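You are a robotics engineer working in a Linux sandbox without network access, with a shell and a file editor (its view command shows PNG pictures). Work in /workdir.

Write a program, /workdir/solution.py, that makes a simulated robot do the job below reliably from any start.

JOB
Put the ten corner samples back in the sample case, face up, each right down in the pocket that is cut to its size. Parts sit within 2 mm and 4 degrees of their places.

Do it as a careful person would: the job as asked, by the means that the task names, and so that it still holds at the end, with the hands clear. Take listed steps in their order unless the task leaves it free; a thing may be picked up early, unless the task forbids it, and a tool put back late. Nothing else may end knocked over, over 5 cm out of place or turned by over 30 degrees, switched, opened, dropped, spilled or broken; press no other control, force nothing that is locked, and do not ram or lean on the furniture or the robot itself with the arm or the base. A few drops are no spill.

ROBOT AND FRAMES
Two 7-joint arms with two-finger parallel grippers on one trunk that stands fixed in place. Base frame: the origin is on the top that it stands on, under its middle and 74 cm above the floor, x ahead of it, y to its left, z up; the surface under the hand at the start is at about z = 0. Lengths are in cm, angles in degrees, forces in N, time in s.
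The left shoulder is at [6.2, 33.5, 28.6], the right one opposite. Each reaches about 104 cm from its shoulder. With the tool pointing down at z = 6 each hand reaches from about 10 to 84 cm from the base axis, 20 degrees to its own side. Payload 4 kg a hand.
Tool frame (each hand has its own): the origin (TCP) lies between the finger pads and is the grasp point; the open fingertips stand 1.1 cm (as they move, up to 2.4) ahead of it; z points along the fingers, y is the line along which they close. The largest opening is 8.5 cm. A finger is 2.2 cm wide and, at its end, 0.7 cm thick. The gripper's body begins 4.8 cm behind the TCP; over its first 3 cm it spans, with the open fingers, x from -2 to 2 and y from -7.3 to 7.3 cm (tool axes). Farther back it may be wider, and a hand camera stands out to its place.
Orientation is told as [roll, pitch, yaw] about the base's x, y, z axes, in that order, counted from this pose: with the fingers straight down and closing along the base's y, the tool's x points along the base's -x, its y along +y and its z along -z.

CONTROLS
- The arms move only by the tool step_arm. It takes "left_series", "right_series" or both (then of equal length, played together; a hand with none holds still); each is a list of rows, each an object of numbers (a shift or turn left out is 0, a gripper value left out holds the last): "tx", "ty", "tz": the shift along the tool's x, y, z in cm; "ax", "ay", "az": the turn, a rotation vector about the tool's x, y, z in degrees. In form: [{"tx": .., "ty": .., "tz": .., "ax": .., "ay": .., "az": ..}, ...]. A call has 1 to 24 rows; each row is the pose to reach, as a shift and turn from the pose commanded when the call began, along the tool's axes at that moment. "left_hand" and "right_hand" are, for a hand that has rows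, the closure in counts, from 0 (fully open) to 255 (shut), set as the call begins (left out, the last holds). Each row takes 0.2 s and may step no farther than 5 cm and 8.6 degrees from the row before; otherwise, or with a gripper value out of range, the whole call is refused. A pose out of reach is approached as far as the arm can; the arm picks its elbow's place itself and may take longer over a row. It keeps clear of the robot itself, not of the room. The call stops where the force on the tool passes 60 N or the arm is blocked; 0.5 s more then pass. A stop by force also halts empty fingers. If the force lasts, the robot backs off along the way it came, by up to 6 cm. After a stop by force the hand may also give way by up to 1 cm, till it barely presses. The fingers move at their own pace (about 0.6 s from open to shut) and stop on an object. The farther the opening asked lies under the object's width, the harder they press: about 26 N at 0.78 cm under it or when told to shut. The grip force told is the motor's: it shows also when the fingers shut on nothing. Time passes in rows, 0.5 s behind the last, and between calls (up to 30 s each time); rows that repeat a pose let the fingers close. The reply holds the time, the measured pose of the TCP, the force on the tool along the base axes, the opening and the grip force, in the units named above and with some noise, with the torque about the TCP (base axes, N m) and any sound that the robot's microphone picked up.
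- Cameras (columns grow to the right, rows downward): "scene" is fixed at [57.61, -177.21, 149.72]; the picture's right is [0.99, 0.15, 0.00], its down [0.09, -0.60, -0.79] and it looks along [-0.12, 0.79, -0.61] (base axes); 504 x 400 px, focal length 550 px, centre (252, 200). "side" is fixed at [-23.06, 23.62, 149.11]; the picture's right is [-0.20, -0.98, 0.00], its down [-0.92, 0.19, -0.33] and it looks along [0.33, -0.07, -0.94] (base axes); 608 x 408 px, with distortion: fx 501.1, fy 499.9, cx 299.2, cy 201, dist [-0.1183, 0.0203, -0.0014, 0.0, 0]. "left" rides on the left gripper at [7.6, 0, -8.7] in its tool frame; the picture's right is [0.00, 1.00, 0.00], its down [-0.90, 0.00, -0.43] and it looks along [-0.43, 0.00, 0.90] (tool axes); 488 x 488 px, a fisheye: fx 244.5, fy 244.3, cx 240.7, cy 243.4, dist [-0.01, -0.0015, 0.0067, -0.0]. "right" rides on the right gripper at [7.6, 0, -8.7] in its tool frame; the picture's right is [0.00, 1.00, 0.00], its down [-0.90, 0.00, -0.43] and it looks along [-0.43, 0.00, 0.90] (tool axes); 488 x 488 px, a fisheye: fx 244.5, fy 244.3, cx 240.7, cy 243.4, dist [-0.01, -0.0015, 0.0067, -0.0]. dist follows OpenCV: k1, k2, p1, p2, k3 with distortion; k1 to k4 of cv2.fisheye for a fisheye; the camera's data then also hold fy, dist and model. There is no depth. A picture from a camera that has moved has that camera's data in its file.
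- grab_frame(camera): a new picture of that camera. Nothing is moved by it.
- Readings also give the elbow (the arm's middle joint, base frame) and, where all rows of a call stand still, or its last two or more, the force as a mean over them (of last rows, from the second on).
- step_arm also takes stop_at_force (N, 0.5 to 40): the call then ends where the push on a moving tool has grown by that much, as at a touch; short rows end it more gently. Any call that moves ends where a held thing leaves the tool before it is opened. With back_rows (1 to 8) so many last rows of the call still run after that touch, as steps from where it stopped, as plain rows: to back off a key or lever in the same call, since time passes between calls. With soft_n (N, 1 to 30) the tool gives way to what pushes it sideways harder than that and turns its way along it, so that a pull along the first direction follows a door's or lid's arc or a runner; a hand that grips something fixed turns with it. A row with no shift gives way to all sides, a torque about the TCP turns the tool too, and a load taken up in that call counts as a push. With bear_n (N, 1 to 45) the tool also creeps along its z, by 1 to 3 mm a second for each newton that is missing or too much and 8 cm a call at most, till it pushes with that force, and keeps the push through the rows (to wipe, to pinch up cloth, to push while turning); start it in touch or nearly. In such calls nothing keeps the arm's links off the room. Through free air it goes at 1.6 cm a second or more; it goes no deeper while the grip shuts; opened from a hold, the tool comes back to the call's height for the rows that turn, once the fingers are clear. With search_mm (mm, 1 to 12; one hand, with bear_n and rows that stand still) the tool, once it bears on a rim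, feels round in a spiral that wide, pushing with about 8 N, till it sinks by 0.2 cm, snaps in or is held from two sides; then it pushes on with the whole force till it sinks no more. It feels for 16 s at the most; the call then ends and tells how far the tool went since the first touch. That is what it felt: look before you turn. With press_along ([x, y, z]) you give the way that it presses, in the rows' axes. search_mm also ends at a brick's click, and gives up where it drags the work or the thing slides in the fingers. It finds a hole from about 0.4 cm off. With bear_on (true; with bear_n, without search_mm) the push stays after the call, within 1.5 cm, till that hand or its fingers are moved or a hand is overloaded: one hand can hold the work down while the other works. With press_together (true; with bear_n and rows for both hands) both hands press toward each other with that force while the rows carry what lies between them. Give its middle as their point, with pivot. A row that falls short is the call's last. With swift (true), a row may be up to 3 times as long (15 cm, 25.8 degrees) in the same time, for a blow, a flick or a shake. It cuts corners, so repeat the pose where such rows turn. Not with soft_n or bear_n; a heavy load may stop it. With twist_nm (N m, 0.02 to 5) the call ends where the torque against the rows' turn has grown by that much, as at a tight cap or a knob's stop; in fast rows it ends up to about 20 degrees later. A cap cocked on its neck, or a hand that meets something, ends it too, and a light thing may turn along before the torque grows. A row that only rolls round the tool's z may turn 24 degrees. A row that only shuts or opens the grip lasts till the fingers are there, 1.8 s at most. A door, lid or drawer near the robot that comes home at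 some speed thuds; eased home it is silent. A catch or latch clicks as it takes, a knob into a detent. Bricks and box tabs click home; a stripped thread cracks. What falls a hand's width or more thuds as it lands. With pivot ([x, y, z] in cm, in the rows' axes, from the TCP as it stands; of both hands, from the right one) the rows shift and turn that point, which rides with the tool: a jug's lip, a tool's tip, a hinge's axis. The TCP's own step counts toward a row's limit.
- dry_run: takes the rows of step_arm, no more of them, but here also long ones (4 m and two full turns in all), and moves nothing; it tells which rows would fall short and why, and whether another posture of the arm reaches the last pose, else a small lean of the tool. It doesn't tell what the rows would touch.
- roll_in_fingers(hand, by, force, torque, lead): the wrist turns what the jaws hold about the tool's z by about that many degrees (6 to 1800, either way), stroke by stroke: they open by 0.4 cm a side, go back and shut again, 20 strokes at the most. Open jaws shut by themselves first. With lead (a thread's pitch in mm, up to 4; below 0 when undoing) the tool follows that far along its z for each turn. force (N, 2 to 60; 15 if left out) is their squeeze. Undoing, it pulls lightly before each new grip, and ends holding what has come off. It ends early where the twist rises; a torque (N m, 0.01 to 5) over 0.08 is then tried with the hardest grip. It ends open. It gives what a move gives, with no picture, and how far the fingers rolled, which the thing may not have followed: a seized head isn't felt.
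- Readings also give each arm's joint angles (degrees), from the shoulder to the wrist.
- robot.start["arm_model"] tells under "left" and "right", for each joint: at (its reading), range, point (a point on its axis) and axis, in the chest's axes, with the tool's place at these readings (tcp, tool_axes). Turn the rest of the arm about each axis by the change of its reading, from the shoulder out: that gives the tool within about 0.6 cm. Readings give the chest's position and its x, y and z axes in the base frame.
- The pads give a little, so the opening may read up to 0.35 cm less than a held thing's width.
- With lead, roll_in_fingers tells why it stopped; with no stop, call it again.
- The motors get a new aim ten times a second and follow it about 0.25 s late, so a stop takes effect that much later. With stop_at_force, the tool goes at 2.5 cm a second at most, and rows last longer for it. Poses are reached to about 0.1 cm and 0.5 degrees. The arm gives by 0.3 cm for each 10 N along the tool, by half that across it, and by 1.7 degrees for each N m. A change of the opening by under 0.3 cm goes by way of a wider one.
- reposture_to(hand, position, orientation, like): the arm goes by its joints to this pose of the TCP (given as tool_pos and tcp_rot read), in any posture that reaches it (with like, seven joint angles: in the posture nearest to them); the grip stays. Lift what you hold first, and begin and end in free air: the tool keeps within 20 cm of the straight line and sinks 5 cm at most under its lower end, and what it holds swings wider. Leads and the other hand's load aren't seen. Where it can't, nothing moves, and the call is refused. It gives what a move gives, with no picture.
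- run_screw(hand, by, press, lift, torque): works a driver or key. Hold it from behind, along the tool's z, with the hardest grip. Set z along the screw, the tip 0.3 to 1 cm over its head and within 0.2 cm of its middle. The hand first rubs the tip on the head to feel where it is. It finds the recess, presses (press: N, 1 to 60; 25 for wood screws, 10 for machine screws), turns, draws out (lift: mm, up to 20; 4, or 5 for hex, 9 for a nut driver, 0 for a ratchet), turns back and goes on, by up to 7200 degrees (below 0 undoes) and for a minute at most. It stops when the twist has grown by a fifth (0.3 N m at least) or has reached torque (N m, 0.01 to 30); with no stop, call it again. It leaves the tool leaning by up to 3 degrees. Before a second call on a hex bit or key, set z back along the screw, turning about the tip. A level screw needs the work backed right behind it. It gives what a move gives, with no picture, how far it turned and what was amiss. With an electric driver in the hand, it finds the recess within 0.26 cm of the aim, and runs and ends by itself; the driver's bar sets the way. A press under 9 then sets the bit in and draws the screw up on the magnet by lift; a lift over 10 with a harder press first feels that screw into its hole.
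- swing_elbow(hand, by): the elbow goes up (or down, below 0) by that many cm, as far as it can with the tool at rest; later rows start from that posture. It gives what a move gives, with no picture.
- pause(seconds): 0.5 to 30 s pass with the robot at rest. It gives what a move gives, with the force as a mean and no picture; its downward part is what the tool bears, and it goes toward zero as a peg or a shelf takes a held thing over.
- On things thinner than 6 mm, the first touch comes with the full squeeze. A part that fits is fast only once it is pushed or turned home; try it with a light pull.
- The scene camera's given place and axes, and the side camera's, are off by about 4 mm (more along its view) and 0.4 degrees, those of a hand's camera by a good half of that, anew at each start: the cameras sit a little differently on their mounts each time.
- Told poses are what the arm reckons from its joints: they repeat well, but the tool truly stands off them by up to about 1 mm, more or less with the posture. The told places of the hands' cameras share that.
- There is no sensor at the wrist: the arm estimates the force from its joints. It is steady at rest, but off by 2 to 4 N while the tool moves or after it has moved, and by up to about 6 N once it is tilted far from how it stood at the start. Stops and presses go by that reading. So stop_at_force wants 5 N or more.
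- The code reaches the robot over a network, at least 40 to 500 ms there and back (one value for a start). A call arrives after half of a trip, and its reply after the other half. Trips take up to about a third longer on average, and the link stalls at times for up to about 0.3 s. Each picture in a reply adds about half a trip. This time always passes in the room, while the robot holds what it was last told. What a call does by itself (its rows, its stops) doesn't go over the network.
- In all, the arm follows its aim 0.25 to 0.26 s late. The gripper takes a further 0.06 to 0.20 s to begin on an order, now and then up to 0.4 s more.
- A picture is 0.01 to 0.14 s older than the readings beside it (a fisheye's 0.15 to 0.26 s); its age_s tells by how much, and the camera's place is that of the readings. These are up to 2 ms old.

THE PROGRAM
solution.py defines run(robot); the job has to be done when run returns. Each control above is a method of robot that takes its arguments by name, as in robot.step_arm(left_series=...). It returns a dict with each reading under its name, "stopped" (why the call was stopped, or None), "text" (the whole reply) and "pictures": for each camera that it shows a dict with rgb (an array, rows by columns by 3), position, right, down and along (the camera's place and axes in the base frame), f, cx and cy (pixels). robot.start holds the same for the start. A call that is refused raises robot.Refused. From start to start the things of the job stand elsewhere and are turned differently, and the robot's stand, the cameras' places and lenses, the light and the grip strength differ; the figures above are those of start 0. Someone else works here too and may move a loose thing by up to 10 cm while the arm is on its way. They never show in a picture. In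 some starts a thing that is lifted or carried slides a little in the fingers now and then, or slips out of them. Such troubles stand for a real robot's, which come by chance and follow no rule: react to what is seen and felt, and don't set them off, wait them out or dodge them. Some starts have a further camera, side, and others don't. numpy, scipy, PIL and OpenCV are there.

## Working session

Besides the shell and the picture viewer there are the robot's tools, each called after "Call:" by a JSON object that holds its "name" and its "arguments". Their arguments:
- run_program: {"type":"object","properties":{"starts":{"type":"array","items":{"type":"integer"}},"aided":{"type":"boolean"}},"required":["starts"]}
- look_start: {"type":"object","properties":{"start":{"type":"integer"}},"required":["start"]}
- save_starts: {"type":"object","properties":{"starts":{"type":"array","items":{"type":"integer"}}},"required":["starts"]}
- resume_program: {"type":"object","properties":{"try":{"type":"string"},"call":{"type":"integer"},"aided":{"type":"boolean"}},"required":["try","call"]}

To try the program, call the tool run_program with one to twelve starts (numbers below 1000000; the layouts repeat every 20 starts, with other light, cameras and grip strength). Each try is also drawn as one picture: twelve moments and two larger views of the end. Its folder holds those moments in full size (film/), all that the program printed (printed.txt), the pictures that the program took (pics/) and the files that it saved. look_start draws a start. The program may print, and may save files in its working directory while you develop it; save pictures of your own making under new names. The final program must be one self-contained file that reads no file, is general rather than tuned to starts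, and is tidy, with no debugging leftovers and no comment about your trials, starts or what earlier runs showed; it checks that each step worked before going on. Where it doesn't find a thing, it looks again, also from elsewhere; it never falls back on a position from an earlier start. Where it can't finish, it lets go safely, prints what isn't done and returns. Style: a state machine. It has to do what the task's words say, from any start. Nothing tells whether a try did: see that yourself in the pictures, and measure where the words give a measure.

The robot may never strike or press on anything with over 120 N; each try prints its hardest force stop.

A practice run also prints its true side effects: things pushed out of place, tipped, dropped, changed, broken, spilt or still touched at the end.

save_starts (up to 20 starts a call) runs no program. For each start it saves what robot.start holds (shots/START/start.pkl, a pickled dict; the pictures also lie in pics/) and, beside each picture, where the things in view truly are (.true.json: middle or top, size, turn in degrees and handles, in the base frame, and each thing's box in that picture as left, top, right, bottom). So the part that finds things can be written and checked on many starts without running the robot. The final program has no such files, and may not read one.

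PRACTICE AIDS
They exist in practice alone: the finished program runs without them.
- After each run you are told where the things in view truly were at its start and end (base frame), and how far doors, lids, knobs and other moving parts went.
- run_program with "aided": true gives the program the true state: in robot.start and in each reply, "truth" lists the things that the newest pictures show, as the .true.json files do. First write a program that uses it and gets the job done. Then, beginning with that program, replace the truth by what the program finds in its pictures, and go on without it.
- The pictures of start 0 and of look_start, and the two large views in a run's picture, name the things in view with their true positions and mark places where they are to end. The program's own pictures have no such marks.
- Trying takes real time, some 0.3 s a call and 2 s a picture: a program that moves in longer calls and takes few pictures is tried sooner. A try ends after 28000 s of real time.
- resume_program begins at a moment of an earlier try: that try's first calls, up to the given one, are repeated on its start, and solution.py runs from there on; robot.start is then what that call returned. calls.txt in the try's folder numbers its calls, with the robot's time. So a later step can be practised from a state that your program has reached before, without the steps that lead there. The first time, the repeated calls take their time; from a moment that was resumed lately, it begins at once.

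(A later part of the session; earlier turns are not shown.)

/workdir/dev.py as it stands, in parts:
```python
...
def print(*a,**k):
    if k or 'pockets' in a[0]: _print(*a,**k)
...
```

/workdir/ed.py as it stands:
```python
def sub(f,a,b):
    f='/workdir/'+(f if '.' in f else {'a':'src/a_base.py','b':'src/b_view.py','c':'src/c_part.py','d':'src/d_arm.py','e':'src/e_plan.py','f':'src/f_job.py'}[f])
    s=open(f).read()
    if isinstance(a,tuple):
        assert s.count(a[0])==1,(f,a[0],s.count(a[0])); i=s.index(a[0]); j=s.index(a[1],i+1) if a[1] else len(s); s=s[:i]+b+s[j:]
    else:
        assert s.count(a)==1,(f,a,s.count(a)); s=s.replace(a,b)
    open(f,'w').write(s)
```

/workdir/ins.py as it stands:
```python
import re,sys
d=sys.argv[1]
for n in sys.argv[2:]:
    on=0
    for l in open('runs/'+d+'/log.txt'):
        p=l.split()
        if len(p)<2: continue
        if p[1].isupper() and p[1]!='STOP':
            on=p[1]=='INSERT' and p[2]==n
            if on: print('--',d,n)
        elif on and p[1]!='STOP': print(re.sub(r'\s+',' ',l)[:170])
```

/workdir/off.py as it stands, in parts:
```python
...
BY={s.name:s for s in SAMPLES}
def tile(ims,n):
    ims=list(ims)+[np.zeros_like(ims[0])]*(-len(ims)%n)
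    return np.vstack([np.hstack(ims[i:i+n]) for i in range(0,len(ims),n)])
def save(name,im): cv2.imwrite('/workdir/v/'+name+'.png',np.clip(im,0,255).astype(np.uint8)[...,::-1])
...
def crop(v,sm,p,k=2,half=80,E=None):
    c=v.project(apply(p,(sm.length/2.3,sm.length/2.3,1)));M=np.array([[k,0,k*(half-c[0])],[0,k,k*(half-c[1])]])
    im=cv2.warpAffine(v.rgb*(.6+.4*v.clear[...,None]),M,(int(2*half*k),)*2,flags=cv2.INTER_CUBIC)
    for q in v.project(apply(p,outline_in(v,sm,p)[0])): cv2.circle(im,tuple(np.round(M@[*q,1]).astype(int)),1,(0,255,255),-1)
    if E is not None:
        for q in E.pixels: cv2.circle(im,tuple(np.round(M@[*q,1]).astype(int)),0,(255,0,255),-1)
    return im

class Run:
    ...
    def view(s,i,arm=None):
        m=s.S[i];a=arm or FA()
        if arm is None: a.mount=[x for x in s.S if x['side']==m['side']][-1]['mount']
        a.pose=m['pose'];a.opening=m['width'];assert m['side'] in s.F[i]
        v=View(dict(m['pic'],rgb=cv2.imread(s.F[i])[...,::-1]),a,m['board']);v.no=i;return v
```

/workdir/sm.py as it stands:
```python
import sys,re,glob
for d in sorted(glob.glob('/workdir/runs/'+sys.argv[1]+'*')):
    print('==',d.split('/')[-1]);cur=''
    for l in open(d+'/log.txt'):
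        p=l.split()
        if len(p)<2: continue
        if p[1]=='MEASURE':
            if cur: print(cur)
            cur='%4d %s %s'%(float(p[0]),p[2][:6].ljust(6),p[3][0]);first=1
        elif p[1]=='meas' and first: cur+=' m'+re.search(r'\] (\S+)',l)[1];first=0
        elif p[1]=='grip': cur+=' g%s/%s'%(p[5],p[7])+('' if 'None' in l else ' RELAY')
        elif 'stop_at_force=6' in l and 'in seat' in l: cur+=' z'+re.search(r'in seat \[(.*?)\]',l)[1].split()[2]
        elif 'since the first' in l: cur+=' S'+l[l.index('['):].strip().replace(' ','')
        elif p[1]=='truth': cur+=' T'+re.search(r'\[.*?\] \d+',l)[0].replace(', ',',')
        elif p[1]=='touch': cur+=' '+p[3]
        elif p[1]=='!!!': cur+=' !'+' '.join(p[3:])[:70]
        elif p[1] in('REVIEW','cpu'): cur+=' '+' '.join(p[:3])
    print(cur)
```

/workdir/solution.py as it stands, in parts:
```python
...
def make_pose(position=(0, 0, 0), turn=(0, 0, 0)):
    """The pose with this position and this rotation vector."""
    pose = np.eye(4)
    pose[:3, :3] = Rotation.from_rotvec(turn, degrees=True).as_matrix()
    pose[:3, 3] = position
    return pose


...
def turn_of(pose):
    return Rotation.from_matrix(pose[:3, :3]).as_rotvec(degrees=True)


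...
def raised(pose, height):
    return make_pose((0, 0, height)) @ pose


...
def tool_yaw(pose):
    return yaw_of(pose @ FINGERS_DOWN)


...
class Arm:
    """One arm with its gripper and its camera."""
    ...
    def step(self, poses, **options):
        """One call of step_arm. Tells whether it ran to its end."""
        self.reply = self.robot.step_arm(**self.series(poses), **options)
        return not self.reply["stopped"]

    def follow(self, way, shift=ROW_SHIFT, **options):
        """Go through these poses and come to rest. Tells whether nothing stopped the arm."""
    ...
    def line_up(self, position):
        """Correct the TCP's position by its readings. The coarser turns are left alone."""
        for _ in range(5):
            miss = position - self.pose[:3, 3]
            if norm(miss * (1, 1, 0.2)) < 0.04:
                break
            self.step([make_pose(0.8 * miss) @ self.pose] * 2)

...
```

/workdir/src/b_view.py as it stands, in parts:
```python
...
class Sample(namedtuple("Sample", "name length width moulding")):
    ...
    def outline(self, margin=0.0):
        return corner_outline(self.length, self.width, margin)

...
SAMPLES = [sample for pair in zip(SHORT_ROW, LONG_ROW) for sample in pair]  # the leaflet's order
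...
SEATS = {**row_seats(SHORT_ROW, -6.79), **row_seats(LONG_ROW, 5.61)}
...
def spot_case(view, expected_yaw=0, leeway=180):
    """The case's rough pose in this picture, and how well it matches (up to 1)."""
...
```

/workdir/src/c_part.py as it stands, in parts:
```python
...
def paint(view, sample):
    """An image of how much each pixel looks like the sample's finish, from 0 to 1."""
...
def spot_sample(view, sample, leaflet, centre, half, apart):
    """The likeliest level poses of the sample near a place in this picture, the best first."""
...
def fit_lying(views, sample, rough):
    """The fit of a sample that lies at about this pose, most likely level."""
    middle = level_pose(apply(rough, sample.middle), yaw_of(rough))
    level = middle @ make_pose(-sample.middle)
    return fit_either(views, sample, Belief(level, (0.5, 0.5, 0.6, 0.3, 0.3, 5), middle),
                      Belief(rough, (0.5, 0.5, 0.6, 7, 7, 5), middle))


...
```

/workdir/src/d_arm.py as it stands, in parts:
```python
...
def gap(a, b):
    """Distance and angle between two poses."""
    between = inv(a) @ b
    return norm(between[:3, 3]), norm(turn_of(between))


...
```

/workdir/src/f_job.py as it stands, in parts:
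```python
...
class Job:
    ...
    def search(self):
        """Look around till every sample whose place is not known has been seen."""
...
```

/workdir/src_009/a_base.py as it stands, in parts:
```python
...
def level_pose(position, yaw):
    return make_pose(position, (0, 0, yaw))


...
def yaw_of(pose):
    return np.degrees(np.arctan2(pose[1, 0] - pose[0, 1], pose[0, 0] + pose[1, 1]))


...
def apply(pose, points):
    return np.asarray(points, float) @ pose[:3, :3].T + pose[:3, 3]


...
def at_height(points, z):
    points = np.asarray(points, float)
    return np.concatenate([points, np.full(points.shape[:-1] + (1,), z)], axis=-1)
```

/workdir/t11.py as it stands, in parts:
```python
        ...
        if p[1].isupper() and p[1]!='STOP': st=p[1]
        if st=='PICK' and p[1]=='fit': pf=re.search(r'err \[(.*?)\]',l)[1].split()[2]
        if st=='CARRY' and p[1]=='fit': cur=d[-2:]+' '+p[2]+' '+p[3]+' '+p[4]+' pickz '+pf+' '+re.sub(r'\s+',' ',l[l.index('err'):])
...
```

```bash
cd /workdir && python - <<'E'
from ed import sub
sub('sm.py',"elif p[1]=='truth': cur+=' T'+re.search(r'\\[.*?\\] \\d+',l)[0].replace(', ',',')","elif p[1]=='truth': cur+=' T'+re.search(r'\\[.*?\\] (\\d+)',l)[1]\n        elif p[1]=='case':\n            c=[float(x) for x in re.search(r'\\[(.*?)\\]',l)[1].split()[:2]]\n            if lc and abs(c[0]-lc[0])+abs(c[1]-lc[1])>.3: cur+=' CASE%s'%c\n            lc=c\n        elif p[1]=='looks' and p[3]=='False': cur+=' ?'+p[2]")
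sub('sm.py',"cur=''\n","cur='';lc=None\n")
sub('sm.py',"' '.join(p[3:])[:70]","re.sub(r'the \\w+ sample ?','',' '.join(p[3:]))[:50]")
E
python sm.py 010 | cut -c1-220
```

```text
== 010_start14
 140 red    r m0.83 g0/0 z0.44 S[-0.33,-0.31,-0.06] T0 -0.01 -0.02 -0.00
 213 gilt   r m0.99 g0/0 z-0.02 T0 -0.01 -0.01 0.01
 278 white  r m0.99 g0/0 z0.02 T0 -0.06 -0.07 -0.08
 345 walnut l m0.92 g0/0 z-0.04 T0 -0.01 -0.01 -0.03
 407 blue   r m0.97 g0/0 z0.13 T0 -0.03 -0.05 -0.05
 469 black  l m0.77 g180/0 z-0.01 T0 -0.06 -0.06 -0.05
 526 green  l m0.90 g0/0 z0.13 T0 -0.04 -0.03 -0.05
 595 oak    r m1.00 g0/0 z0.01 T0 -0.06 -0.08 -0.06
 647 cherry r m0.96 g0/0 z-0.11 T0 -0.03 -0.02 -0.01
 707 silver l m0.67 g0/36 z0.45 S[-0.79,-0.58,0.0] !does not go into its pocket !has slipped out
 777 silver r m0.46 !is not where it seemed to be 788.6 REVIEW silver ?red -0.05 -0.06 -0.06
 828 silver r m0.85 g0/0 CASE[41.48, 0.4] z-0.08 T0 -0.10 -0.10 -0.10 887.9 REVIEW silver ?black -0.05 -0.06 -0.04 929.6 REVIEW black ?gilt -0.03 -0.04 -0.03 971.7 REVIEW gilt 997.7 cpu 106.211749334
== 010_start19
 176 red    l m0.73 g0/0 z0.04 T0 0.03 0.03 0.04
 242 gilt   r m0.98 g0/12 z0.02 T0 -0.00 -0.01 0.01
 304 white  r m0.83 g0/0 z-0.04 T0 -0.06 -0.08 -0.07
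 366 walnut l m0.81 g0/0 z0.48 S[-0.08,0.24,-0.39] T0 0.00 0.00 0.02
 437 blue   r m0.86 g90/0 z0.07 T0 0.04 0.04 0.04
 501 black  l m0.51 g-90/0 z0.02 T0 0.02 0.04 0.03
 557 green  l m0.86 g0/0 z0.04 T0 -0.05 -0.03 -0.03
 622 oak    r m0.96 g0/0 z0.44 S[-0.02,-0.06,-0.44] T0 -0.00 0.01 0.01
 681 cherry r m0.92 g0/12 z-0.02 T0 0.14 -0.01 -0.00
 737 silver r m0.65 !needs a closer look
 757 silver l m0.80 g0/12 z0.43 S[-1.28,-0.12,-0.47] T0 -0.05 -0.08 -0.08 823.9 REVIEW silver ?red -0.03 -0.03 -0.04 856.1 REVIEW red ?gilt -0.03 -0.04 -0.08 899.2 REVIEW gilt ?white -0.08 -0.05 -0.06 937.3 REVIEW white 
== 010_start36
  99 red    l m0.91 g0/0 !has slipped out
 143 red    r m0.96 g0/0 z0.05 T0 -0.02 -0.03 -0.02
 196 gilt   r m1.00 g0/0 !has slipped out
 237 gilt   r m0.85 !needs a closer look
 250 gilt   r m0.88 g90/0 z-0.02 T0 0.02 -0.01 0.02
 306 white  r m0.93 g0/0 z0.37 S[-0.04,0.02,-0.32] T0 -0.07 -0.11 -0.09
 384 walnut l m0.93 g0/0 z-0.02 T0 -0.01 0.00 -0.01
 453 blue   r m0.95 g90/0 z-0.02 T0 -0.06 -0.05 -0.03
 520 black  l m0.72 g0/0 z0.33 S[-0.14,-0.11,-0.13] T0 0.01 -0.01 0.00
 600 green  l m0.95 g0/0 z0.04 T0 0.00 0.00 -0.01
 670 oak    r m0.87 g0/0 z-0.07 T0 -0.05 -0.06 -0.08
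 723 cherry r m0.89 g0/30 z-0.05 T0 -0.00 -0.01 -0.02
 786 silver r m0.75 g-90/6 z0.56 S[-0.19,0.03,-0.41] T0 -0.14 -0.13 -0.16 861.6 REVIEW silver 885.6 cpu 88.616630954
== 010_start5
 105 red    l m0.88 g0/0 z0.28 T0 0.03 0.03 0.06
 170 gilt   r m1.00 g0/0 CASE[37.44, -8.07] z-0.03 T0 -0.02 -0.00 -0.04
 231 white  r m0.86 g90/0 z0. T0 -0.10 -0.10 -0.13
 293 walnut l m0.84 g0/0 z0.06 T0 0.11 0.08 0.13
 349 blue   r m0.92 g90/0 z1. S[-0.08,-0.03,-0.61] T0 -0.04 -0.04 -0.04
 416 black  l m0.76 g0/0 z0.47 S[-0.5,0.13,-0.17] T0 0.10 0.12 0.09
 484 green  l m0.94 g0/0 CASE[37.15, -7.87] z0.01 T0 0.06 0.06 0.08
 545 oak    r m0.89 g90/0 z-0.08 T0 -0.02 -0.04 -0.03
 606 cherry r m0.98 g0/0 z0.36 S[-0.57,-0.15,-0.12] T0 -0.08 -0.05 -0.05
 679 silver l m0.76 g0/12 CASE[36.73, -7.96] z0. T0 0.08 0.09 0.11 731.9 REVIEW silver 754.5 cpu 81.884903677
```

```bash
cd /workdir && awk '$1>706 && $1<830' runs/010_start14/log.txt | grep -v "dry\|STOP stopped in row.*as much" | sed 's/  */ /g' | cut -c1-150 | grep -v "step.*\[[-0-9 ]*\]$"; python ins.py 010_start19 silver | tail -6;  python ins.py 010_start5 black cherry | grep -v "step 2\|step [56]"
```

```text
 707.8 MEASURE silver left
 713.0 meas silver [77, 78] 0.67 err [-0.14 -0.07 -0.19 -0.45 7.54 7. ]
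 713.0 PLAN silver left
 713.0 grip cost 2.13 yaw 0 lean 36 open 2.5 [2.89 0.8 3.28] spot None
 713.0 PICK silver left
 720.9 fit silver [77, 78, 79] 0.35 err [ 0.04 -0.09 0.33 2.18 0.56 7. ] chg [-0.05 0.08 0.39] [0.54 0.14 2.79]
 720.9 fit silver [77, 78, 79] 0.60 err [-0.01 0.11 -0.05 0.02 6.94 7. ] chg [-0.21 -0.03 0.18] [-1.82 -0.21 0.7 ]
 720.9 fit silver [79] 0.84 err [-0.04 0.13 -0.04 -0.16 6.81 7. ] chg [-0.01 -0.03 0.02] [-0.17 -0.12 -0.18]
 725.8 fit silver [77, 78, 79, 80] 0.39 err [-0.07 0.08 0.47 -0.18 0.57 7. ] chg [ 0.05 -0.02 0.39] [-0.21 0.53 -0.16]
 725.8 fit silver [77, 78, 79, 80] 0.66 err [-0. 0.15 -0.03 -0.34 7.27 7. ] chg [-0.04 -0.02 0.05] [-0.75 0.36 -0.27]
 725.8 fit silver [80] 0.76 err [-0.02 0.18 -0.02 -0.58 7.27 7. ] chg [-0.02 -0.01 0.02] [-0.13 0. -0.24]
 729.6 CARRY silver left
 734.0 fit silver [81] 0.82 err [-0.02 -0.02 -0.09 0.65 2.02 2. ] chg [-0. 0. 0.04] [-0.81 -0.97 0.49]
 734.0 fit silver [81] 0.78 err [ 0. -0. -0.08 0.6 1.9 2. ] chg [0.02 0.01 0.01] [-0.71 -0.86 0.49]
 734.0 case 81 [37.35 -8.22 -0.01] 0.36 56
 734.0 INSERT silver left
 735.9 step 5 [ 41.5 -18.2 8.4] off 0.05 0.45 F [-0.3, 0.2, -0.8] w 1.58 in seat [0.03 0.02 3.28] [ 0.07 -0.23 0.38]
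 737.7 step 6 stop_at_force=8 [ 41.5 -18.1 6.2] off 0.09 0.33 F [-0.7, 0.3, -0.5] w 1.58 in seat [-0.03 -0.07 1.05] [-0.02 0.27 -0.18]
 738.7 step 2 [ 41.6 -18.1 6.3] off 0.13 0.10 F [-0.7, 0.5, -0.5] w 1.58 in seat [-0.05 0.06 1.19] [-0.02 0.17 -0.18]
 739.8 step 2 [ 41.6 -18.1 6.1] off 0.09 0.00 F [-0.6, 0.1, -0.8] w 1.58 in seat [-0.04 0.02 1.04] [-0.02 0.17 -0.18]
 740.8 step 2 [ 41.5 -18.2 6.2] off 0.11 0.00 F [-0.8, 0.6, -1.2] w 1.58 in seat [0.08 0.03 1.15] [-0.02 0.17 -0.18]
 741.8 step 2 [ 41.6 -18.1 6.2] off 0.08 0.00 F [-0.5, 0.6, -1.1] w 1.58 in seat [-0.05 0.03 1.11] [-0.02 0.17 -0.18]
 742.8 step 2 [ 41.4 -18.1 6.2] off 0.11 0.00 F [-0.2, 0.8, -1.2] w 1.58 in seat [ 0.05 -0.09 1.11] [-0.02 0.17 -0.18]
 745.2 step 13 stop_at_force=6 [ 41.5 -18.2 5.6] off 1.04 0.39 F [-1.1, 1.1, -1.1] w 1.58 in seat [0.06 0. 0.45] [ 0.15 -0.13 -0.36]
 757.2 STOP stopped in row 3 (left hand): it sank and bears again, or is held from two sides; the comm
 757.2 the left tool went since the first touch [-0.79, -0.58, 0.0]
 757.2 step 3 bear_n=8 search_mm=3 [ 40.7 -18.8 5.6] off 1.03 0.77 F [-0.7, 1.3, 0.0] w 1.58 in seat [ 1.13 -0.05 0.47] [ 0.55 -0.53 -0.87]
 757.2 !!! Setback the silver sample does not go into its pocket 
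 757.2 RECOVER silver left
 758.0 SET_DOWN silver left
 764.1 STOP stopped in row 24 (left hand): the held thing left the tool; the commanded pose is now the
 764.1 !!! Setback the silver sample has slipped out 
 764.1 RECOVER silver left
 766.1 CHOOSE silver left
 766.1 SEARCH silver left
 772.6 spot silver 83 0.54 [-5.58 9.79 0. 64. 0. 6. ]
 772.6 CHOOSE silver left
 777.7 MEASURE silver right
 784.7 meas silver [84, 85] 0.46 err [-3.55 11.27 -1.61 64.66 0.34 6. ]
 784.7 meas silver [84, 85] 0.31 err [-5.45 10.49 1.4 64.47 0.32 6. ]
 784.7 !!! Setback the silver sample is not where it seemed to be 
 784.7 RECOVER silver right
 788.6 CHOOSE silver right
 788.6 REVIEW silver right
 807.5 spotcase 86 [41.58 0.59] -0.6 0.49
 807.5 fit red [86, 87, 88, 89] 0.24 err [-0.06 0.16 -0.03 2.37 0.05 0. ] chg [ 0.18 -0.13 -0.03] [-0.05 -0.01 2.02]
 807.5 fit red [86, 87, 88, 89] 0.28 err [-0.75 0.43 1.51 -6.43 37.16 0. ] chg [ 0.25 -0.37 0.97] [36.75 5.81 -9.17]
 807.5 looks red False
 807.5 CHECK red right
 816.4 touch red -0.05 [-1.1, 1.1, 1.7]
 821.0 touch red -0.06 [-0.5, 0.7, 1.8]
 825.7 touch red -0.06 [-0.6, -1.6, 1.5]
 826.9 CHOOSE red right
 826.9 SEARCH red right
 828.9 spot silver 90 0.64 [ 0.19 -0.47 0. 0. 0. 6. ]
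 828.9 CHOOSE red right
 828.9 MEASURE silver right
 789.8 step 13 stop_at_force=6 [ 36.5 -28.1 5.5] off 1.00 0.22 F [0.3, -1.8, -0.2] w 1.59 in seat [0.03 0.06 0.43] [ 0.34 -0.23 0.05] 
 802.1 the left tool went since the first touch [-1.28, -0.12, -0.47] 
 802.1 step 3 bear_n=8 search_mm=3 [ 35.3 -28.2 5. ] off 1.37 1.22 F [2.0, -2.7, 1.2] w 1.59 in seat [ 1.06 -0.78 -0.08] [-0.15 -0.33 -1.06] 
 803.1 step 1 left_hand=188 [ 35.3 -28.2 5. ] off 0.07 0.00 F [1.7, -4.4, 0.6] w 2.15 [ 63 63 12 52 -25 66 -91] 
 804.9 step 6 [ 35.3 -28.2 9.5] off 0.08 0.00 F [-0.1, -0.4, 0.0] w 2.18 [ 63 60 12 50 -24 70 -93] 
 804.9 truth silver [1.9, 3.7] 0 -136.0 seat-true [1.29 0.28 0. ] [31.5, -18.2, 1.8] 
-- 010_start5 black
 452.4 step 13 stop_at_force=6 [41.2 -8.8 5.5] off 1.14 0.00 F [0.1, 0.8, 1.0] w 2.32 in seat [-0.02 0.05 0.47] [ 0.04 -0.2 -0.16] 
 464.4 the left tool went since the first touch [-0.5, 0.13, -0.17] 
 464.4 step 3 bear_n=8 search_mm=3 [40.6 -8.6 5. ] off 0.76 0.57 F [-6.0, 4.8, 2.1] w 2.32 in seat [ 0.24 -0.42 -0.05] [ 0.04 0.2 -0.56] 
 466.4 step 1 left_hand=168 [40.6 -8.6 5. ] off 0.01 0.00 F [0.9, -0.5, 0.4] w 2.92 [ 62 48 21 86 -22 49 -77] 
 468.1 truth black [1.9, 4.0] 0 -136.0 seat-true [ 0.62 -0.25 0. ] [37.0, -7.7, 1.8] 
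-- 010_start5 cherry
 646.9 step 13 stop_at_force=6 [ 28.2 -16.5 5.4] off 0.95 0.00 F [-0.7, 0.4, 1.3] w 1.4 in seat [-0.03 -0.01 0.36] [-0.11 0.21 -0.18] 
 656.8 the right tool went since the first touch [-0.57, -0.15, -0.12] 
 656.8 step 3 bear_n=8 search_mm=3 [ 27.6 -16.7 4.8] off 0.85 0.82 F [0.2, -0.1, -0.1] w 1.4 in seat [ 0.47 -0.29 -0.21] [-0.11 1.01 0.02] 
 657.8 step 1 right_hand=194 [ 27.6 -16.7 4.8] off 0.02 0.00 F [-0.1, -1.2, -0.4] w 2.0 [ 34 27 -3 139 3 14 4] 
 659.6 truth cherry [1.9, 4.0] 0 -137.0 seat-true [ 0.46 0.06 -0.02] [36.7, -7.8, 1.8] 
```

```bash
cd /workdir && awk '$1>757 && $1<773' runs/010_start14/log.txt | grep "step\|dry" | sed 's/  */ /g' | cut -c1-150; ls runs/010_start14/film; python - <<'E'
from off import *
R=Run('010_start14')
for i in range(80,87):
    m=R.S[i];print(i,m['clock'],m['pose'][:3,3],*[(n,m['truth'][n]['centre'],m['truth'][n]['tilt']) for n in('sample case','silver')])
save('a',tile([cv2.resize(R.view(i).rgb,None,fx=.85,fy=.85) for i in(81,82,83)],3))
E
```

```text
 757.2 step 3 bear_n=8 search_mm=3 [ 40.7 -18.8 5.6] off 1.03 0.77 F [-0.7, 1.3, 0.0] w 1.58 in seat [ 1.13 -0.05 0.47] [ 0.55 -0.53 -0.87]
 758.0 step 1 [ 40.7 -18.8 5.6] off 0.01 0.00 F [-0.7, 1.2, -0.1] w 1.58 [ 43 60 9 66 -47 68 -59]
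 758.0 dry every row is in reach
 764.1 step 24 [42.2 2.8 8.4] off 0.08 0.56 F [0.4, 0.6, 1.9] w 0.0 [ 49 34 6 107 9 33 28]
 764.9 step 1 [42.2 2.8 8.4] off 0.00 0.00 F [0.2, 0.3, 2.0] w 0.0 [ 49 34 6 107 9 33 28]
 766.1 step 3 [42.2 2.9 10. ] off 0.06 0.00 F [0.3, 0.2, 0.8] w 0.0 [ 49 33 5 106 9 36 28]
 769.4 step 13 [42.2 2.9 21. ] off 0.02 0.33 F [-1.0, 0.8, 0.8] w 0.0 [ 27 28 -18 89 9 64 92]
 772.6 step 9 [23.5 16. 20.9] off 0.08 0.23 F [1.2, -0.1, 1.2] w 0.0 [ 20 -1 -23 127 0 53 101]
00_0s.png
01_41s.png
02_69s.png
03_121s.png
04_194s.png
05_245s.png
06_339s.png
07_421s.png
08_582s.png
09_802s.png
10_890s.png
11_998s.png
80 725.8 [17.93 35.35  3.81] ('sample case', [37.4, -8.2, 1.8], 0) ('silver', [19.8, 31.9, 1.4], 7)
81 734.0 [ 39.33 -23.4    8.69] ('sample case', [37.4, -8.2, 1.8], 0) ('silver', [40.9, -27.0, 6.6], 2)
82 769.4 [42.2   2.88 21.01] ('sample case', [41.5, 0.4, 1.8], 0) ('silver', [39.3, -6.5, 4.5], 6)
83 772.6 [23.5  15.99 20.92] ('sample case', [41.5, 0.4, 1.8], 0) ('silver', [39.3, -6.5, 4.5], 6)
84 782.7 [38.32 -1.26 11.52] ('sample case', [41.5, 0.4, 1.8], 0) ('silver', [39.3, -6.5, 4.5], 6)
85 784.7 [37.22  8.05 11.44] ('sample case', [41.5, 0.4, 1.8], 0) ('silver', [39.3, -6.5, 4.5], 6)
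86 797.7 [33.76 -3.   12.91] ('sample case', [41.5, 0.4, 1.8], 0) ('silver', [39.3, -6.5, 4.5], 6)
```

View /workdir/v/a.png

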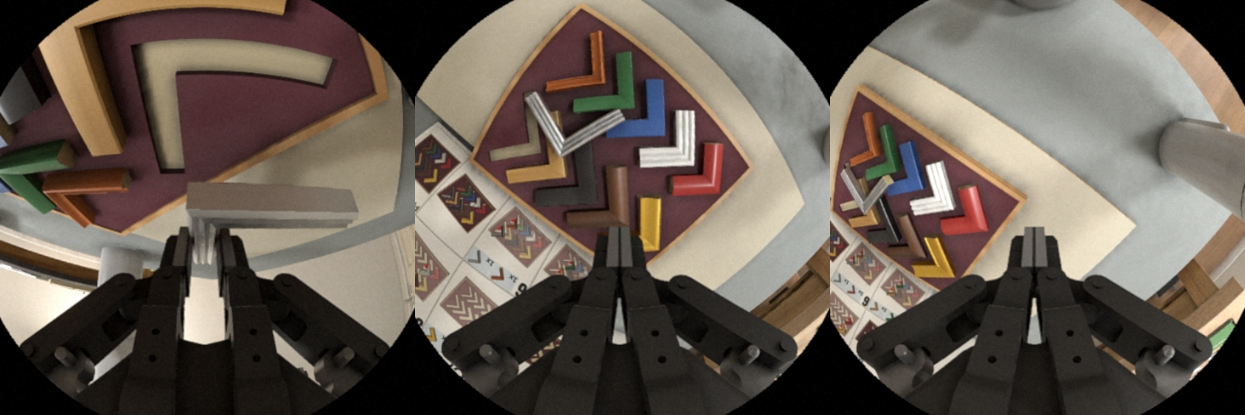

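View /workdir/runs/010_start14/film.png

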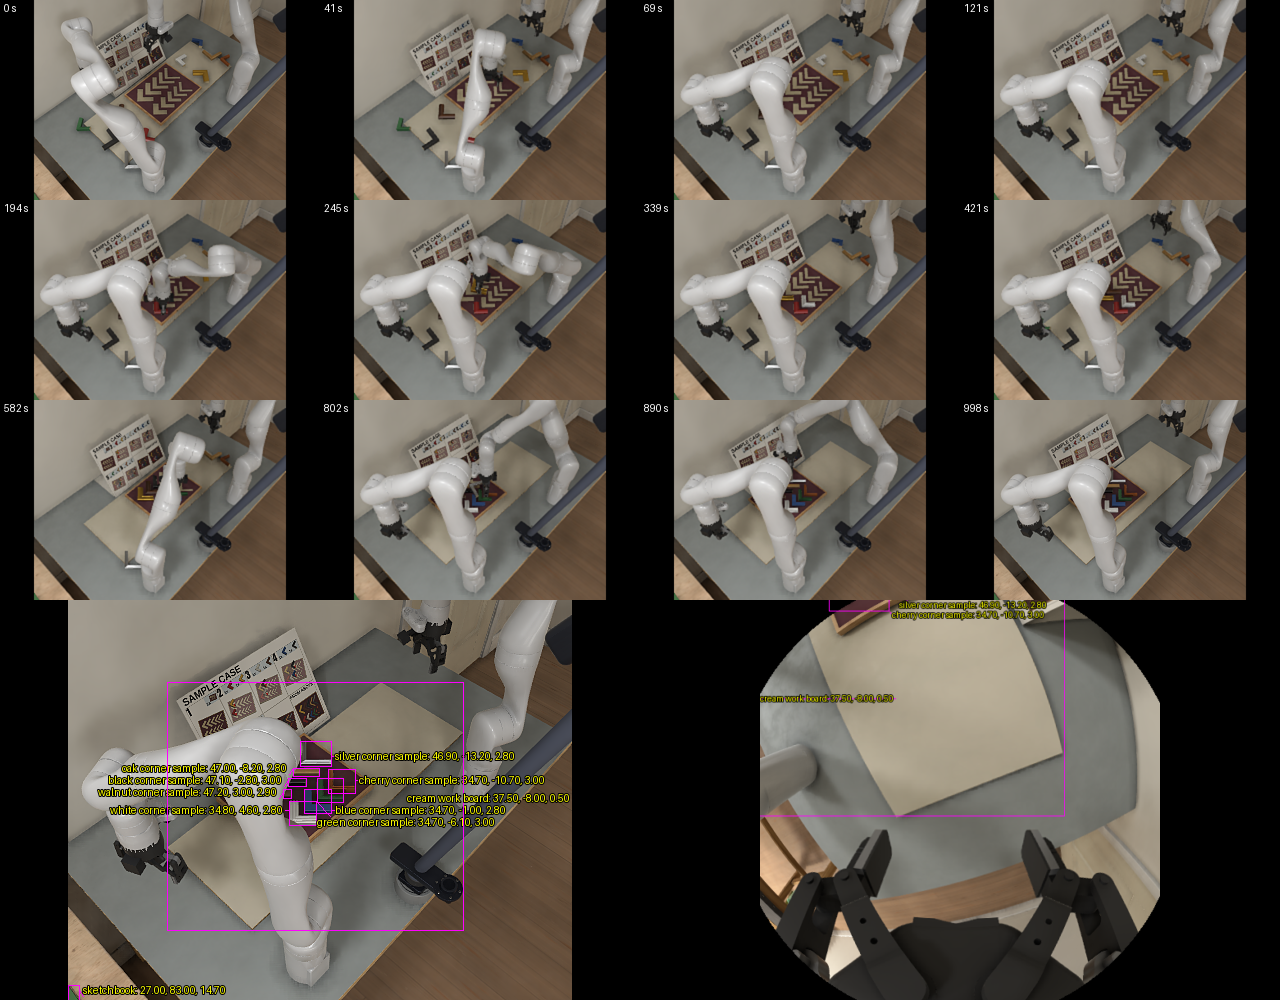

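```bash
cd /workdir && cat > t17.py <<'E'
from off import *
import re,collections
D=collections.defaultdict(list)
num=lambda s:np.array([float(x) for x in s.replace(',',' ').split()])
for d in sorted(sum([glob.glob('runs/%s*'%a) for a in sys.argv[1:]],[])):
    st='';cc=None
    for l in open(d+'/log.txt'):
        p=l.split()
        if len(p)<2: continue
        if p[1].isupper() and p[1]!='STOP': st=p[1];side=p[-1]
        if p[1]=='grip': gy=float(p[5])
        if p[1]=='CARRY': best=(-1,0);S=0
        if st=='CARRY' and p[1]=='fit': best=max(best,(float(p[4]),tuple(num(re.search(r' err \[(.*?)\]',l)[1]))))
        if 'stop_at_force=6' in l and 'in seat' in l and not S: q=re.search(r'in seat \[(.*?)\] \[(.*?)\]',l);z=num(q[1]);yw=num(q[2])[2]
        if 'since the first' in l: S=1
        if p[1]=='truth':
            s=num(re.search(r'seat-true \[(.*?)\]',l)[1]);e=np.array(best[1][:3])-s
            T=level_pose((0,0,0),-135+gy)[:3,:3].T;G=level_pose((0,0,0),gy)[:3,:3].T;m=1 if gy==0 else -1
            if gy in(0,90): D[p[2]].append(np.r_[(T@e)[:2]*(1,m),(G@z)[:2]*(1,m),z[2],S,best[1][3]*m,side=='left'])
for n,v in D.items():
    v=np.array(v);ok=v[v[:,5]==0];print(n.ljust(7),len(v),'caught',int((v[:,4]>.25).sum()),'bias along/across',ok[:,:2].mean(0),'sd',ok[:,:2].std(0),'yaw',v[:,6].mean().round(2),v[:,6].std().round(2))
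v=np.concatenate(list(D.values()));ok=v[v[:,5]==0];print(ok[:,:2].mean(0),ok[:,:2].std(0));print('exec ok',v[v[:,4]<.25,2:4].mean(0),v[v[:,4]<.25,2:4].std(0),'caught',v[v[:,4]>.25,2:4].mean(0),v[v[:,4]>.25,2:4].std(0))
E
python t17.py 009 010; grep -n "search" runs/010_start14/calls.txt runs/010_start5/calls.txt | cut -c1-150 | head; head -3 runs/010_start14/calls.txt | cut -c1-200
```

```text
red     8 caught 2 bias along/across [ 0.02 -0.02] sd [0.05 0.06] yaw 0.2 0.21
gilt    8 caught 0 bias along/across [ 0.02 -0.01] sd [0.05 0.03] yaw 0.02 0.21
white   8 caught 2 bias along/across [-0.02  0.  ] sd [0.06 0.05] yaw 0.16 0.32
walnut  9 caught 3 bias along/across [0.03 0.  ] sd [0.05 0.04] yaw 0.1 0.36
blue    8 caught 1 bias along/across [ 0.01 -0.02] sd [0.04 0.05] yaw 0.16 0.33
black   6 caught 4 bias along/across [0.09 0.03] sd [0.05 0.05] yaw 0.13 0.35
green   7 caught 2 bias along/across [0.03 0.05] sd [0.07 0.06] yaw 0.05 0.36
oak     8 caught 2 bias along/across [-0.   -0.02] sd [0.04 0.06] yaw -0.14 0.22
cherry  13 caught 4 bias along/across [0.02 0.02] sd [0.07 0.05] yaw -0.22 0.29
silver  7 caught 3 bias along/across [-0.01 -0.04] sd [0.08 0.05] yaw -0.21 0.32
[ 0.01 -0.  ] [0.06 0.06]
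exec ok [ 0.01 -0.  ] [0.03 0.03] caught [0.   0.02] [0.05 0.04]
1 0.1 s grab_frame
2 0.6 s grab_frame
3 0.8 s grab_frame
```

```bash
cd /workdir && cat > callno.py <<'E'
import sys,re
def no(d,t):
    return max(int(l.split()[0]) for l in open('runs/%s/calls.txt'%d) if float(l.split()[1])<=t+.051)
for d in sys.argv[1:]:
    prev=None
    for l in open('runs/%s/log.txt'%d):
        p=l.split()
        if len(p)>2 and p[1]=='INSERT': n=p[2:]
        if 'stop_at_force=6' in l and 'in seat' in l and float(re.search(r'in seat \[(.*?)\]',l)[1].split()[2])>.25: print(d,n,no(d,float(prev.split()[0])),prev[prev.index('in seat'):].strip())
        if 'step' in l: prev=l
E
python callno.py 010_start14 010_start5 010_start19
cat > exp2.py <<'E'

def run(robot):
    np.set_printoptions(precision=2,suppress=True)
    a=Arm.__new__(Arm);a.robot=robot;a.reply=robot.start
    a.side=min(('left','right'),key=lambda s:robot.start[s+'_tool_pos'][2])
    P=a.pose;Y=level_pose((0,0,0),tool_yaw(P))[:3,:3]
    for o in [(0,0),(1,0),(-1,0),(0,1),(0,-1),(1,1),(-1,-1),(1,-1),(-1,1),(0,0),(0,0)]:
        a.step([make_pose(Y@(.1*o[0],.1*o[1],-.25))@P]*2)
        a.line_up(P[:3,3]+Y@(.1*o[0],.1*o[1],-.25));s=Y.T@(a.pose-P)[:3,3]
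        a.follow([raised(a.pose,-1.3)],.06,stop_at_force=5)
        print(o,s[:2],Y.T@(a.pose-P)[:3,3]+(0,0,1.1),turn_of(inv(P)@a.pose))
E
cat src/*.py exp2.py > solution.py
```

```text
010_start14 ['red', 'right'] 70 in seat [-0.02  0.03  1.14] [ 0.13 -0.25  0.  ]
010_start14 ['silver', 'left'] 393 in seat [ 0.05 -0.09  1.11] [-0.02  0.17 -0.18]
010_start5 ['red', 'left'] 64 in seat [ 0.02 -0.02  1.12] [-0.01 -0.31 -0.44]
010_start5 ['blue', 'right'] 199 in seat [0.01 0.1  1.07] [-0.09 -0.14  0.2 ]
010_start5 ['black', 'left'] 232 in seat [-0.01 -0.03  1.03] [ 0.04 -0.2  -0.16]
010_start5 ['cherry', 'right'] 332 in seat [ 0.01 -0.03  1.11] [-0.11  0.21 -0.18]
010_start19 ['walnut', 'left'] 183 in seat [-0.02 -0.    1.17] [ 0.01  0.09 -0.17]
010_start19 ['oak', 'right'] 316 in seat [ 0.01 -0.01  1.06] [ 0.37  0.08 -0.06]
010_start19 ['silver', 'left'] 388 in seat [0.02 0.02 1.13] [ 0.14 -0.33  0.01]
```

Call:
{"name": "resume_program", "arguments": {"try": "010_start14", "call": 70}}

```text
start 14: the program ran to its end; ended at 242 s after 43 calls; force stops 0; side effects: cs red is still touched; picture: runs/011_start14/film.png
truly, at the start (base frame, cm): gilt corner sample middle [29.3, -31.5, 2.0], turned 45.0 degrees; walnut corner sample middle [42.5, 15.5, 1.9], turned -135.0 degrees; black corner sample middle [37.5, 33.5, 2.0], turned -9.0 degrees; oak corner sample middle [36.4, -52.0, 1.8], turned -100.0 degrees; silver corner sample middle [19.8, 31.9, 1.4], turned -132.0 degrees; red corner sample middle [23.7, 17.9, 1.9], turned -151.0 degrees; white corner sample middle [45.2, -34.6, 1.8], turned 170.0 degrees; blue corner sample middle [49.2, -52.8, 1.6], turned 33.0 degrees; green corner sample middle [52.8, 35.8, 1.6], turned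 -140.0 degrees; cherry corner sample middle [25.1, -53.9, 1.6], turned 169.0 degrees; sample case leaflet middle [64.5, -8.0, 13.3], turned -90.0 degrees; sample case middle [37.5, -8.0, 1.8], turned -90.0 degrees; cream work board middle [37.5, -8.0, 0.5], turned -90.0 degrees
truly, at the end (base frame, cm): gilt corner sample middle [29.3, -31.5, 2.0], turned 45.0 degrees; walnut corner sample middle [42.5, 15.5, 1.9], turned -135.0 degrees; black corner sample middle [37.5, 33.5, 2.0], turned -9.0 degrees; oak corner sample middle [36.4, -52.0, 1.8], turned -100.0 degrees; silver corner sample middle [19.8, 31.9, 1.4], turned -132.0 degrees; red corner sample middle [30.8, 2.1, 3.4], turned -135.0 degrees; white corner sample middle [45.2, -34.6, 1.8], turned 170.0 degrees; blue corner sample middle [49.2, -52.8, 1.6], turned 33.0 degrees; green corner sample middle [52.8, 35.8, 1.6], turned -140.0 degrees; cherry corner sample middle [25.1, -53.9, 1.6], turned 169.0 degrees; sample case middle [37.5, -8.0, 1.8], turned -90.0 degrees; cream work board middle [37.5, -8.0, 0.5], turned -90.0 degrees; sample case leaflet middle [64.5, -8.0, 13.3], turned -90.0 degrees; sketchbook middle [27.0, 83.0, 14.7], turned -2.0 degrees
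truly, parts that move: screw press platen slides from 0 (shut) to 60 (open) mm: 0 at the start, 0 to 0 on the way, 0 at the end
(0, 0) [ 0.01 -0.04] [ 0.03  0.04 -0.  ] [-0.   0.1  0. ]
(1, 0) [0.08 0.03] [ 0.06 -0.01 -0.01] [0.1 0.1 0. ]
(-1, 0) [-0.11 -0.01] [-0.05  0.01  0.48] [-0.   0.1  0. ]
(0, 1) [0.01 0.05] [0.02 0.05 0.01] [-0.   0.1  0. ]
(0, -1) [-0.03 -0.08] [-0.04 -0.08  0.48] [ 0.1 -0.3 -0. ]
(1, 1) [0.11 0.08] [ 0.13  0.05 -0.01] [0.1 0.3 0. ]
(-1, -1) [-0.13 -0.07] [-0.11 -0.05  0.54] [-0.4 -0.2 -0. ]
(1, -1) [ 0.09 -0.18] [ 0.13 -0.06  0.32] [ 0.1 -0.2 -0.1]
(-1, 1) [-0.09  0.06] [-0.08  0.06  0.5 ] [0.11 0.4  0.4 ]
(0, 0) [-0.01  0.01] [0.04 0.01 0.02] [ 0.2 -0.1 -0.1]
(0, 0) [-0.02 -0.01] [-0.03  0.03  0.46] [-0.3 -0.1 -0.1]
```

Call:
{"name": "resume_program", "arguments": {"try": "010_start5", "call": 232}}

```text
start 5: the program ran to its end; ended at 505 s after 36 calls; force stops 0; side effects: cs black is still touched; picture: runs/012_start5/film.png
truly, at the start (base frame, cm): gilt corner sample middle [29.3, -31.5, 2.0], turned 45.0 degrees; walnut corner sample middle [52.5, 20.8, 1.6], turned 179.0 degrees; black corner sample middle [38.5, 29.0, 2.0], turned -45.0 degrees; oak corner sample middle [38.5, -45.0, 1.8], turned -45.0 degrees; silver corner sample middle [22.4, 28.9, 1.8], turned 165.0 degrees; red corner sample middle [32.2, 16.4, 1.9], turned -81.0 degrees; white corner sample middle [42.5, -31.7, 1.8], turned 45.0 degrees; blue corner sample middle [53.8, -37.5, 1.8], turned -7.0 degrees; green corner sample middle [55.1, 36.8, 2.0], turned 73.0 degrees; cherry corner sample middle [25.9, -53.1, 1.6], turned 18.0 degrees; sample case leaflet middle [64.5, -8.0, 13.3], turned -90.0 degrees; sample case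 middle [37.5, -8.0, 1.8], turned -90.0 degrees; cream work board middle [37.5, -8.0, 0.5], turned -90.0 degrees
truly, at the end (base frame, cm): gilt corner sample middle [43.1, 1.0, 3.0], turned -136.0 degrees; walnut corner sample middle [43.1, -5.4, 2.9], turned -135.0 degrees; black corner sample middle [43.1, -11.3, 3.0], turned -135.0 degrees; oak corner sample middle [38.5, -45.0, 1.8], turned -45.0 degrees; silver corner sample middle [22.4, 28.9, 1.8], turned 165.0 degrees; red corner sample middle [30.7, 2.1, 2.9], turned -135.0 degrees; white corner sample middle [30.7, -4.0, 2.8], turned -135.0 degrees; blue corner sample middle [30.7, -9.6, 2.8], turned -135.0 degrees; green corner sample middle [55.1, 36.8, 2.0], turned 73.0 degrees; cherry corner sample middle [25.9, -53.1, 1.6], turned 18.0 degrees; sample case middle [37.5, -8.0, 1.8], turned -90.0 degrees; cream work board middle [37.5, -8.0, 0.5], turned -90.0 degrees; sample case leaflet middle [64.5, -8.0, 13.3], turned -90.0 degrees
truly, parts that move: screw press platen slides from 0 (shut) to 60 (open) mm: 0 at the start, 0 to 0 on the way, 0 at the end
(0, 0) [0.01 0.01] [0.01 0.04 0.21] [-0.   0.1  0. ]
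(1, 0) [0.13 0.01] [ 0.12 -0.02  0.62] [-0.1  0.  -0. ]
(-1, 0) [-0.12 -0.01] [-0.09  0.01  0.62] [ 0.5 -0.1 -0. ]
(0, 1) [-0.03  0.08] [-0.04  0.11  0.63] [-0.1  0.  -0. ]
(0, -1) [-0.01 -0.09] [ 0.01 -0.03  0.17] [-0.2  0.1 -0.3]
(1, 1) [0.12 0.08] [0.11 0.13 0.63] [-0.1 -0.2  0.2]
(-1, -1) [-0.08 -0.11] [-0.06 -0.04  0.59] [ 0.2  0.1 -0.2]
(1, -1) [ 0.09 -0.08] [ 0.06 -0.06  0.61] [0.1 0.1 0.3]
(-1, 1) [-0.08  0.11] [-0.07  0.11  0.61] [-0.21 -0.2  -0.3 ]
(0, 0) [0.03 0.1 ] [0.03 0.1  0.57] [-0.1  0.3  0.2]
(0, 0) [ 0.04 -0.04] [0.04 0.06 0.16] [ 0.3 -0.1 -0. ]
```

```bash
cd /workdir && cat > t18.py <<'E'
from off import *
from multiprocessing import Pool
def one(d):
    R=Run(d);I=[i for i,m in enumerate(R.S) if m['tag']=='review'][-4:];V=[R.view(i) for i in I];m=R.S[I[-1]];o=d[5:]
    rough,sc=spot_case(V[0],yaw_of(m['case']),45);o+=' case %.2f %.2f %.1f\n'%(sc,*gap(rough,m['case']))
    for sm in SAMPLES:
        seat=m['case']@SEATS[sm];s,p=fit_lying(V,sm,seat);c=at_height(sm.outline(),sm.height)
        sp=max(spot_sample(v,sm,m['leaflet'],at_height(apply(seat,sm.middle)[:2],3.6),2,1)[0].score for v in V)
        o+=' %s %.2f/%.2f/%.2f'%(sm.name[:3],s,norm(apply(p,c)-apply(seat,c),axis=1).max(),sp)
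    sm=BY['red'];v=V[1];seat=m['case']@SEATS[sm]
    a=crop(v,sm,seat,1.5,100);v.rgb=paint(v,sm)[...,None]*np.full(3,255,np.float32)
    return o,a,crop(v,sm,seat,1.5,100)
if __name__=='__main__':
    O=Pool(2).map(one,sorted(glob.glob('runs/010*')))
    for o in O: print(o[0])
    save('a',tile([o[1] for o in O]+[o[2] for o in O],4))
E
OMP_NUM_THREADS=1 python t18.py
```

```text
010_start14 case 0.07 27.64 39.0
 red 0.37/0.78/0.56 gil 0.59/0.09/0.76 whi 0.72/0.08/0.50 wal 0.66/0.14/0.05 blu 0.75/0.10/0.87 bla 0.32/2.14/0.65 gre 0.82/0.08/0.91 oak 0.83/0.11/0.33 che 0.76/0.13/0.82 sil 0.72/0.15/0.56
010_start19 case 0.54 1.01 1.0
 red 0.57/0.73/0.78 gil 0.52/0.86/0.91 whi 0.74/0.88/0.69 wal 0.81/0.94/0.84 blu 0.75/1.01/0.96 bla 0.81/1.07/0.95 gre 0.75/1.16/0.93 oak 0.74/1.16/0.79 che 0.77/1.25/0.89 sil 0.99/1.33/0.67
010_start36 case 0.53 0.20 0.0
 red 0.65/0.14/0.71 gil 0.45/0.17/0.85 whi 0.84/0.14/0.68 wal 0.76/0.11/0.80 blu 0.71/0.11/0.95 bla 0.73/0.08/0.95 gre 0.77/0.09/0.92 oak 0.88/0.13/0.85 che 0.79/0.12/0.89 sil 0.95/0.15/0.74
010_start5 case 0.62 0.26 0.0
 red 0.73/0.19/0.74 gil 0.56/0.22/0.91 whi 0.76/0.14/0.75 wal 0.78/0.12/0.83 blu 0.76/0.11/0.95 bla 0.70/0.18/0.97 gre 0.73/0.21/0.94 oak 0.71/0.18/0.75 che 0.62/0.10/0.85 sil 0.78/0.10/0.67
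```

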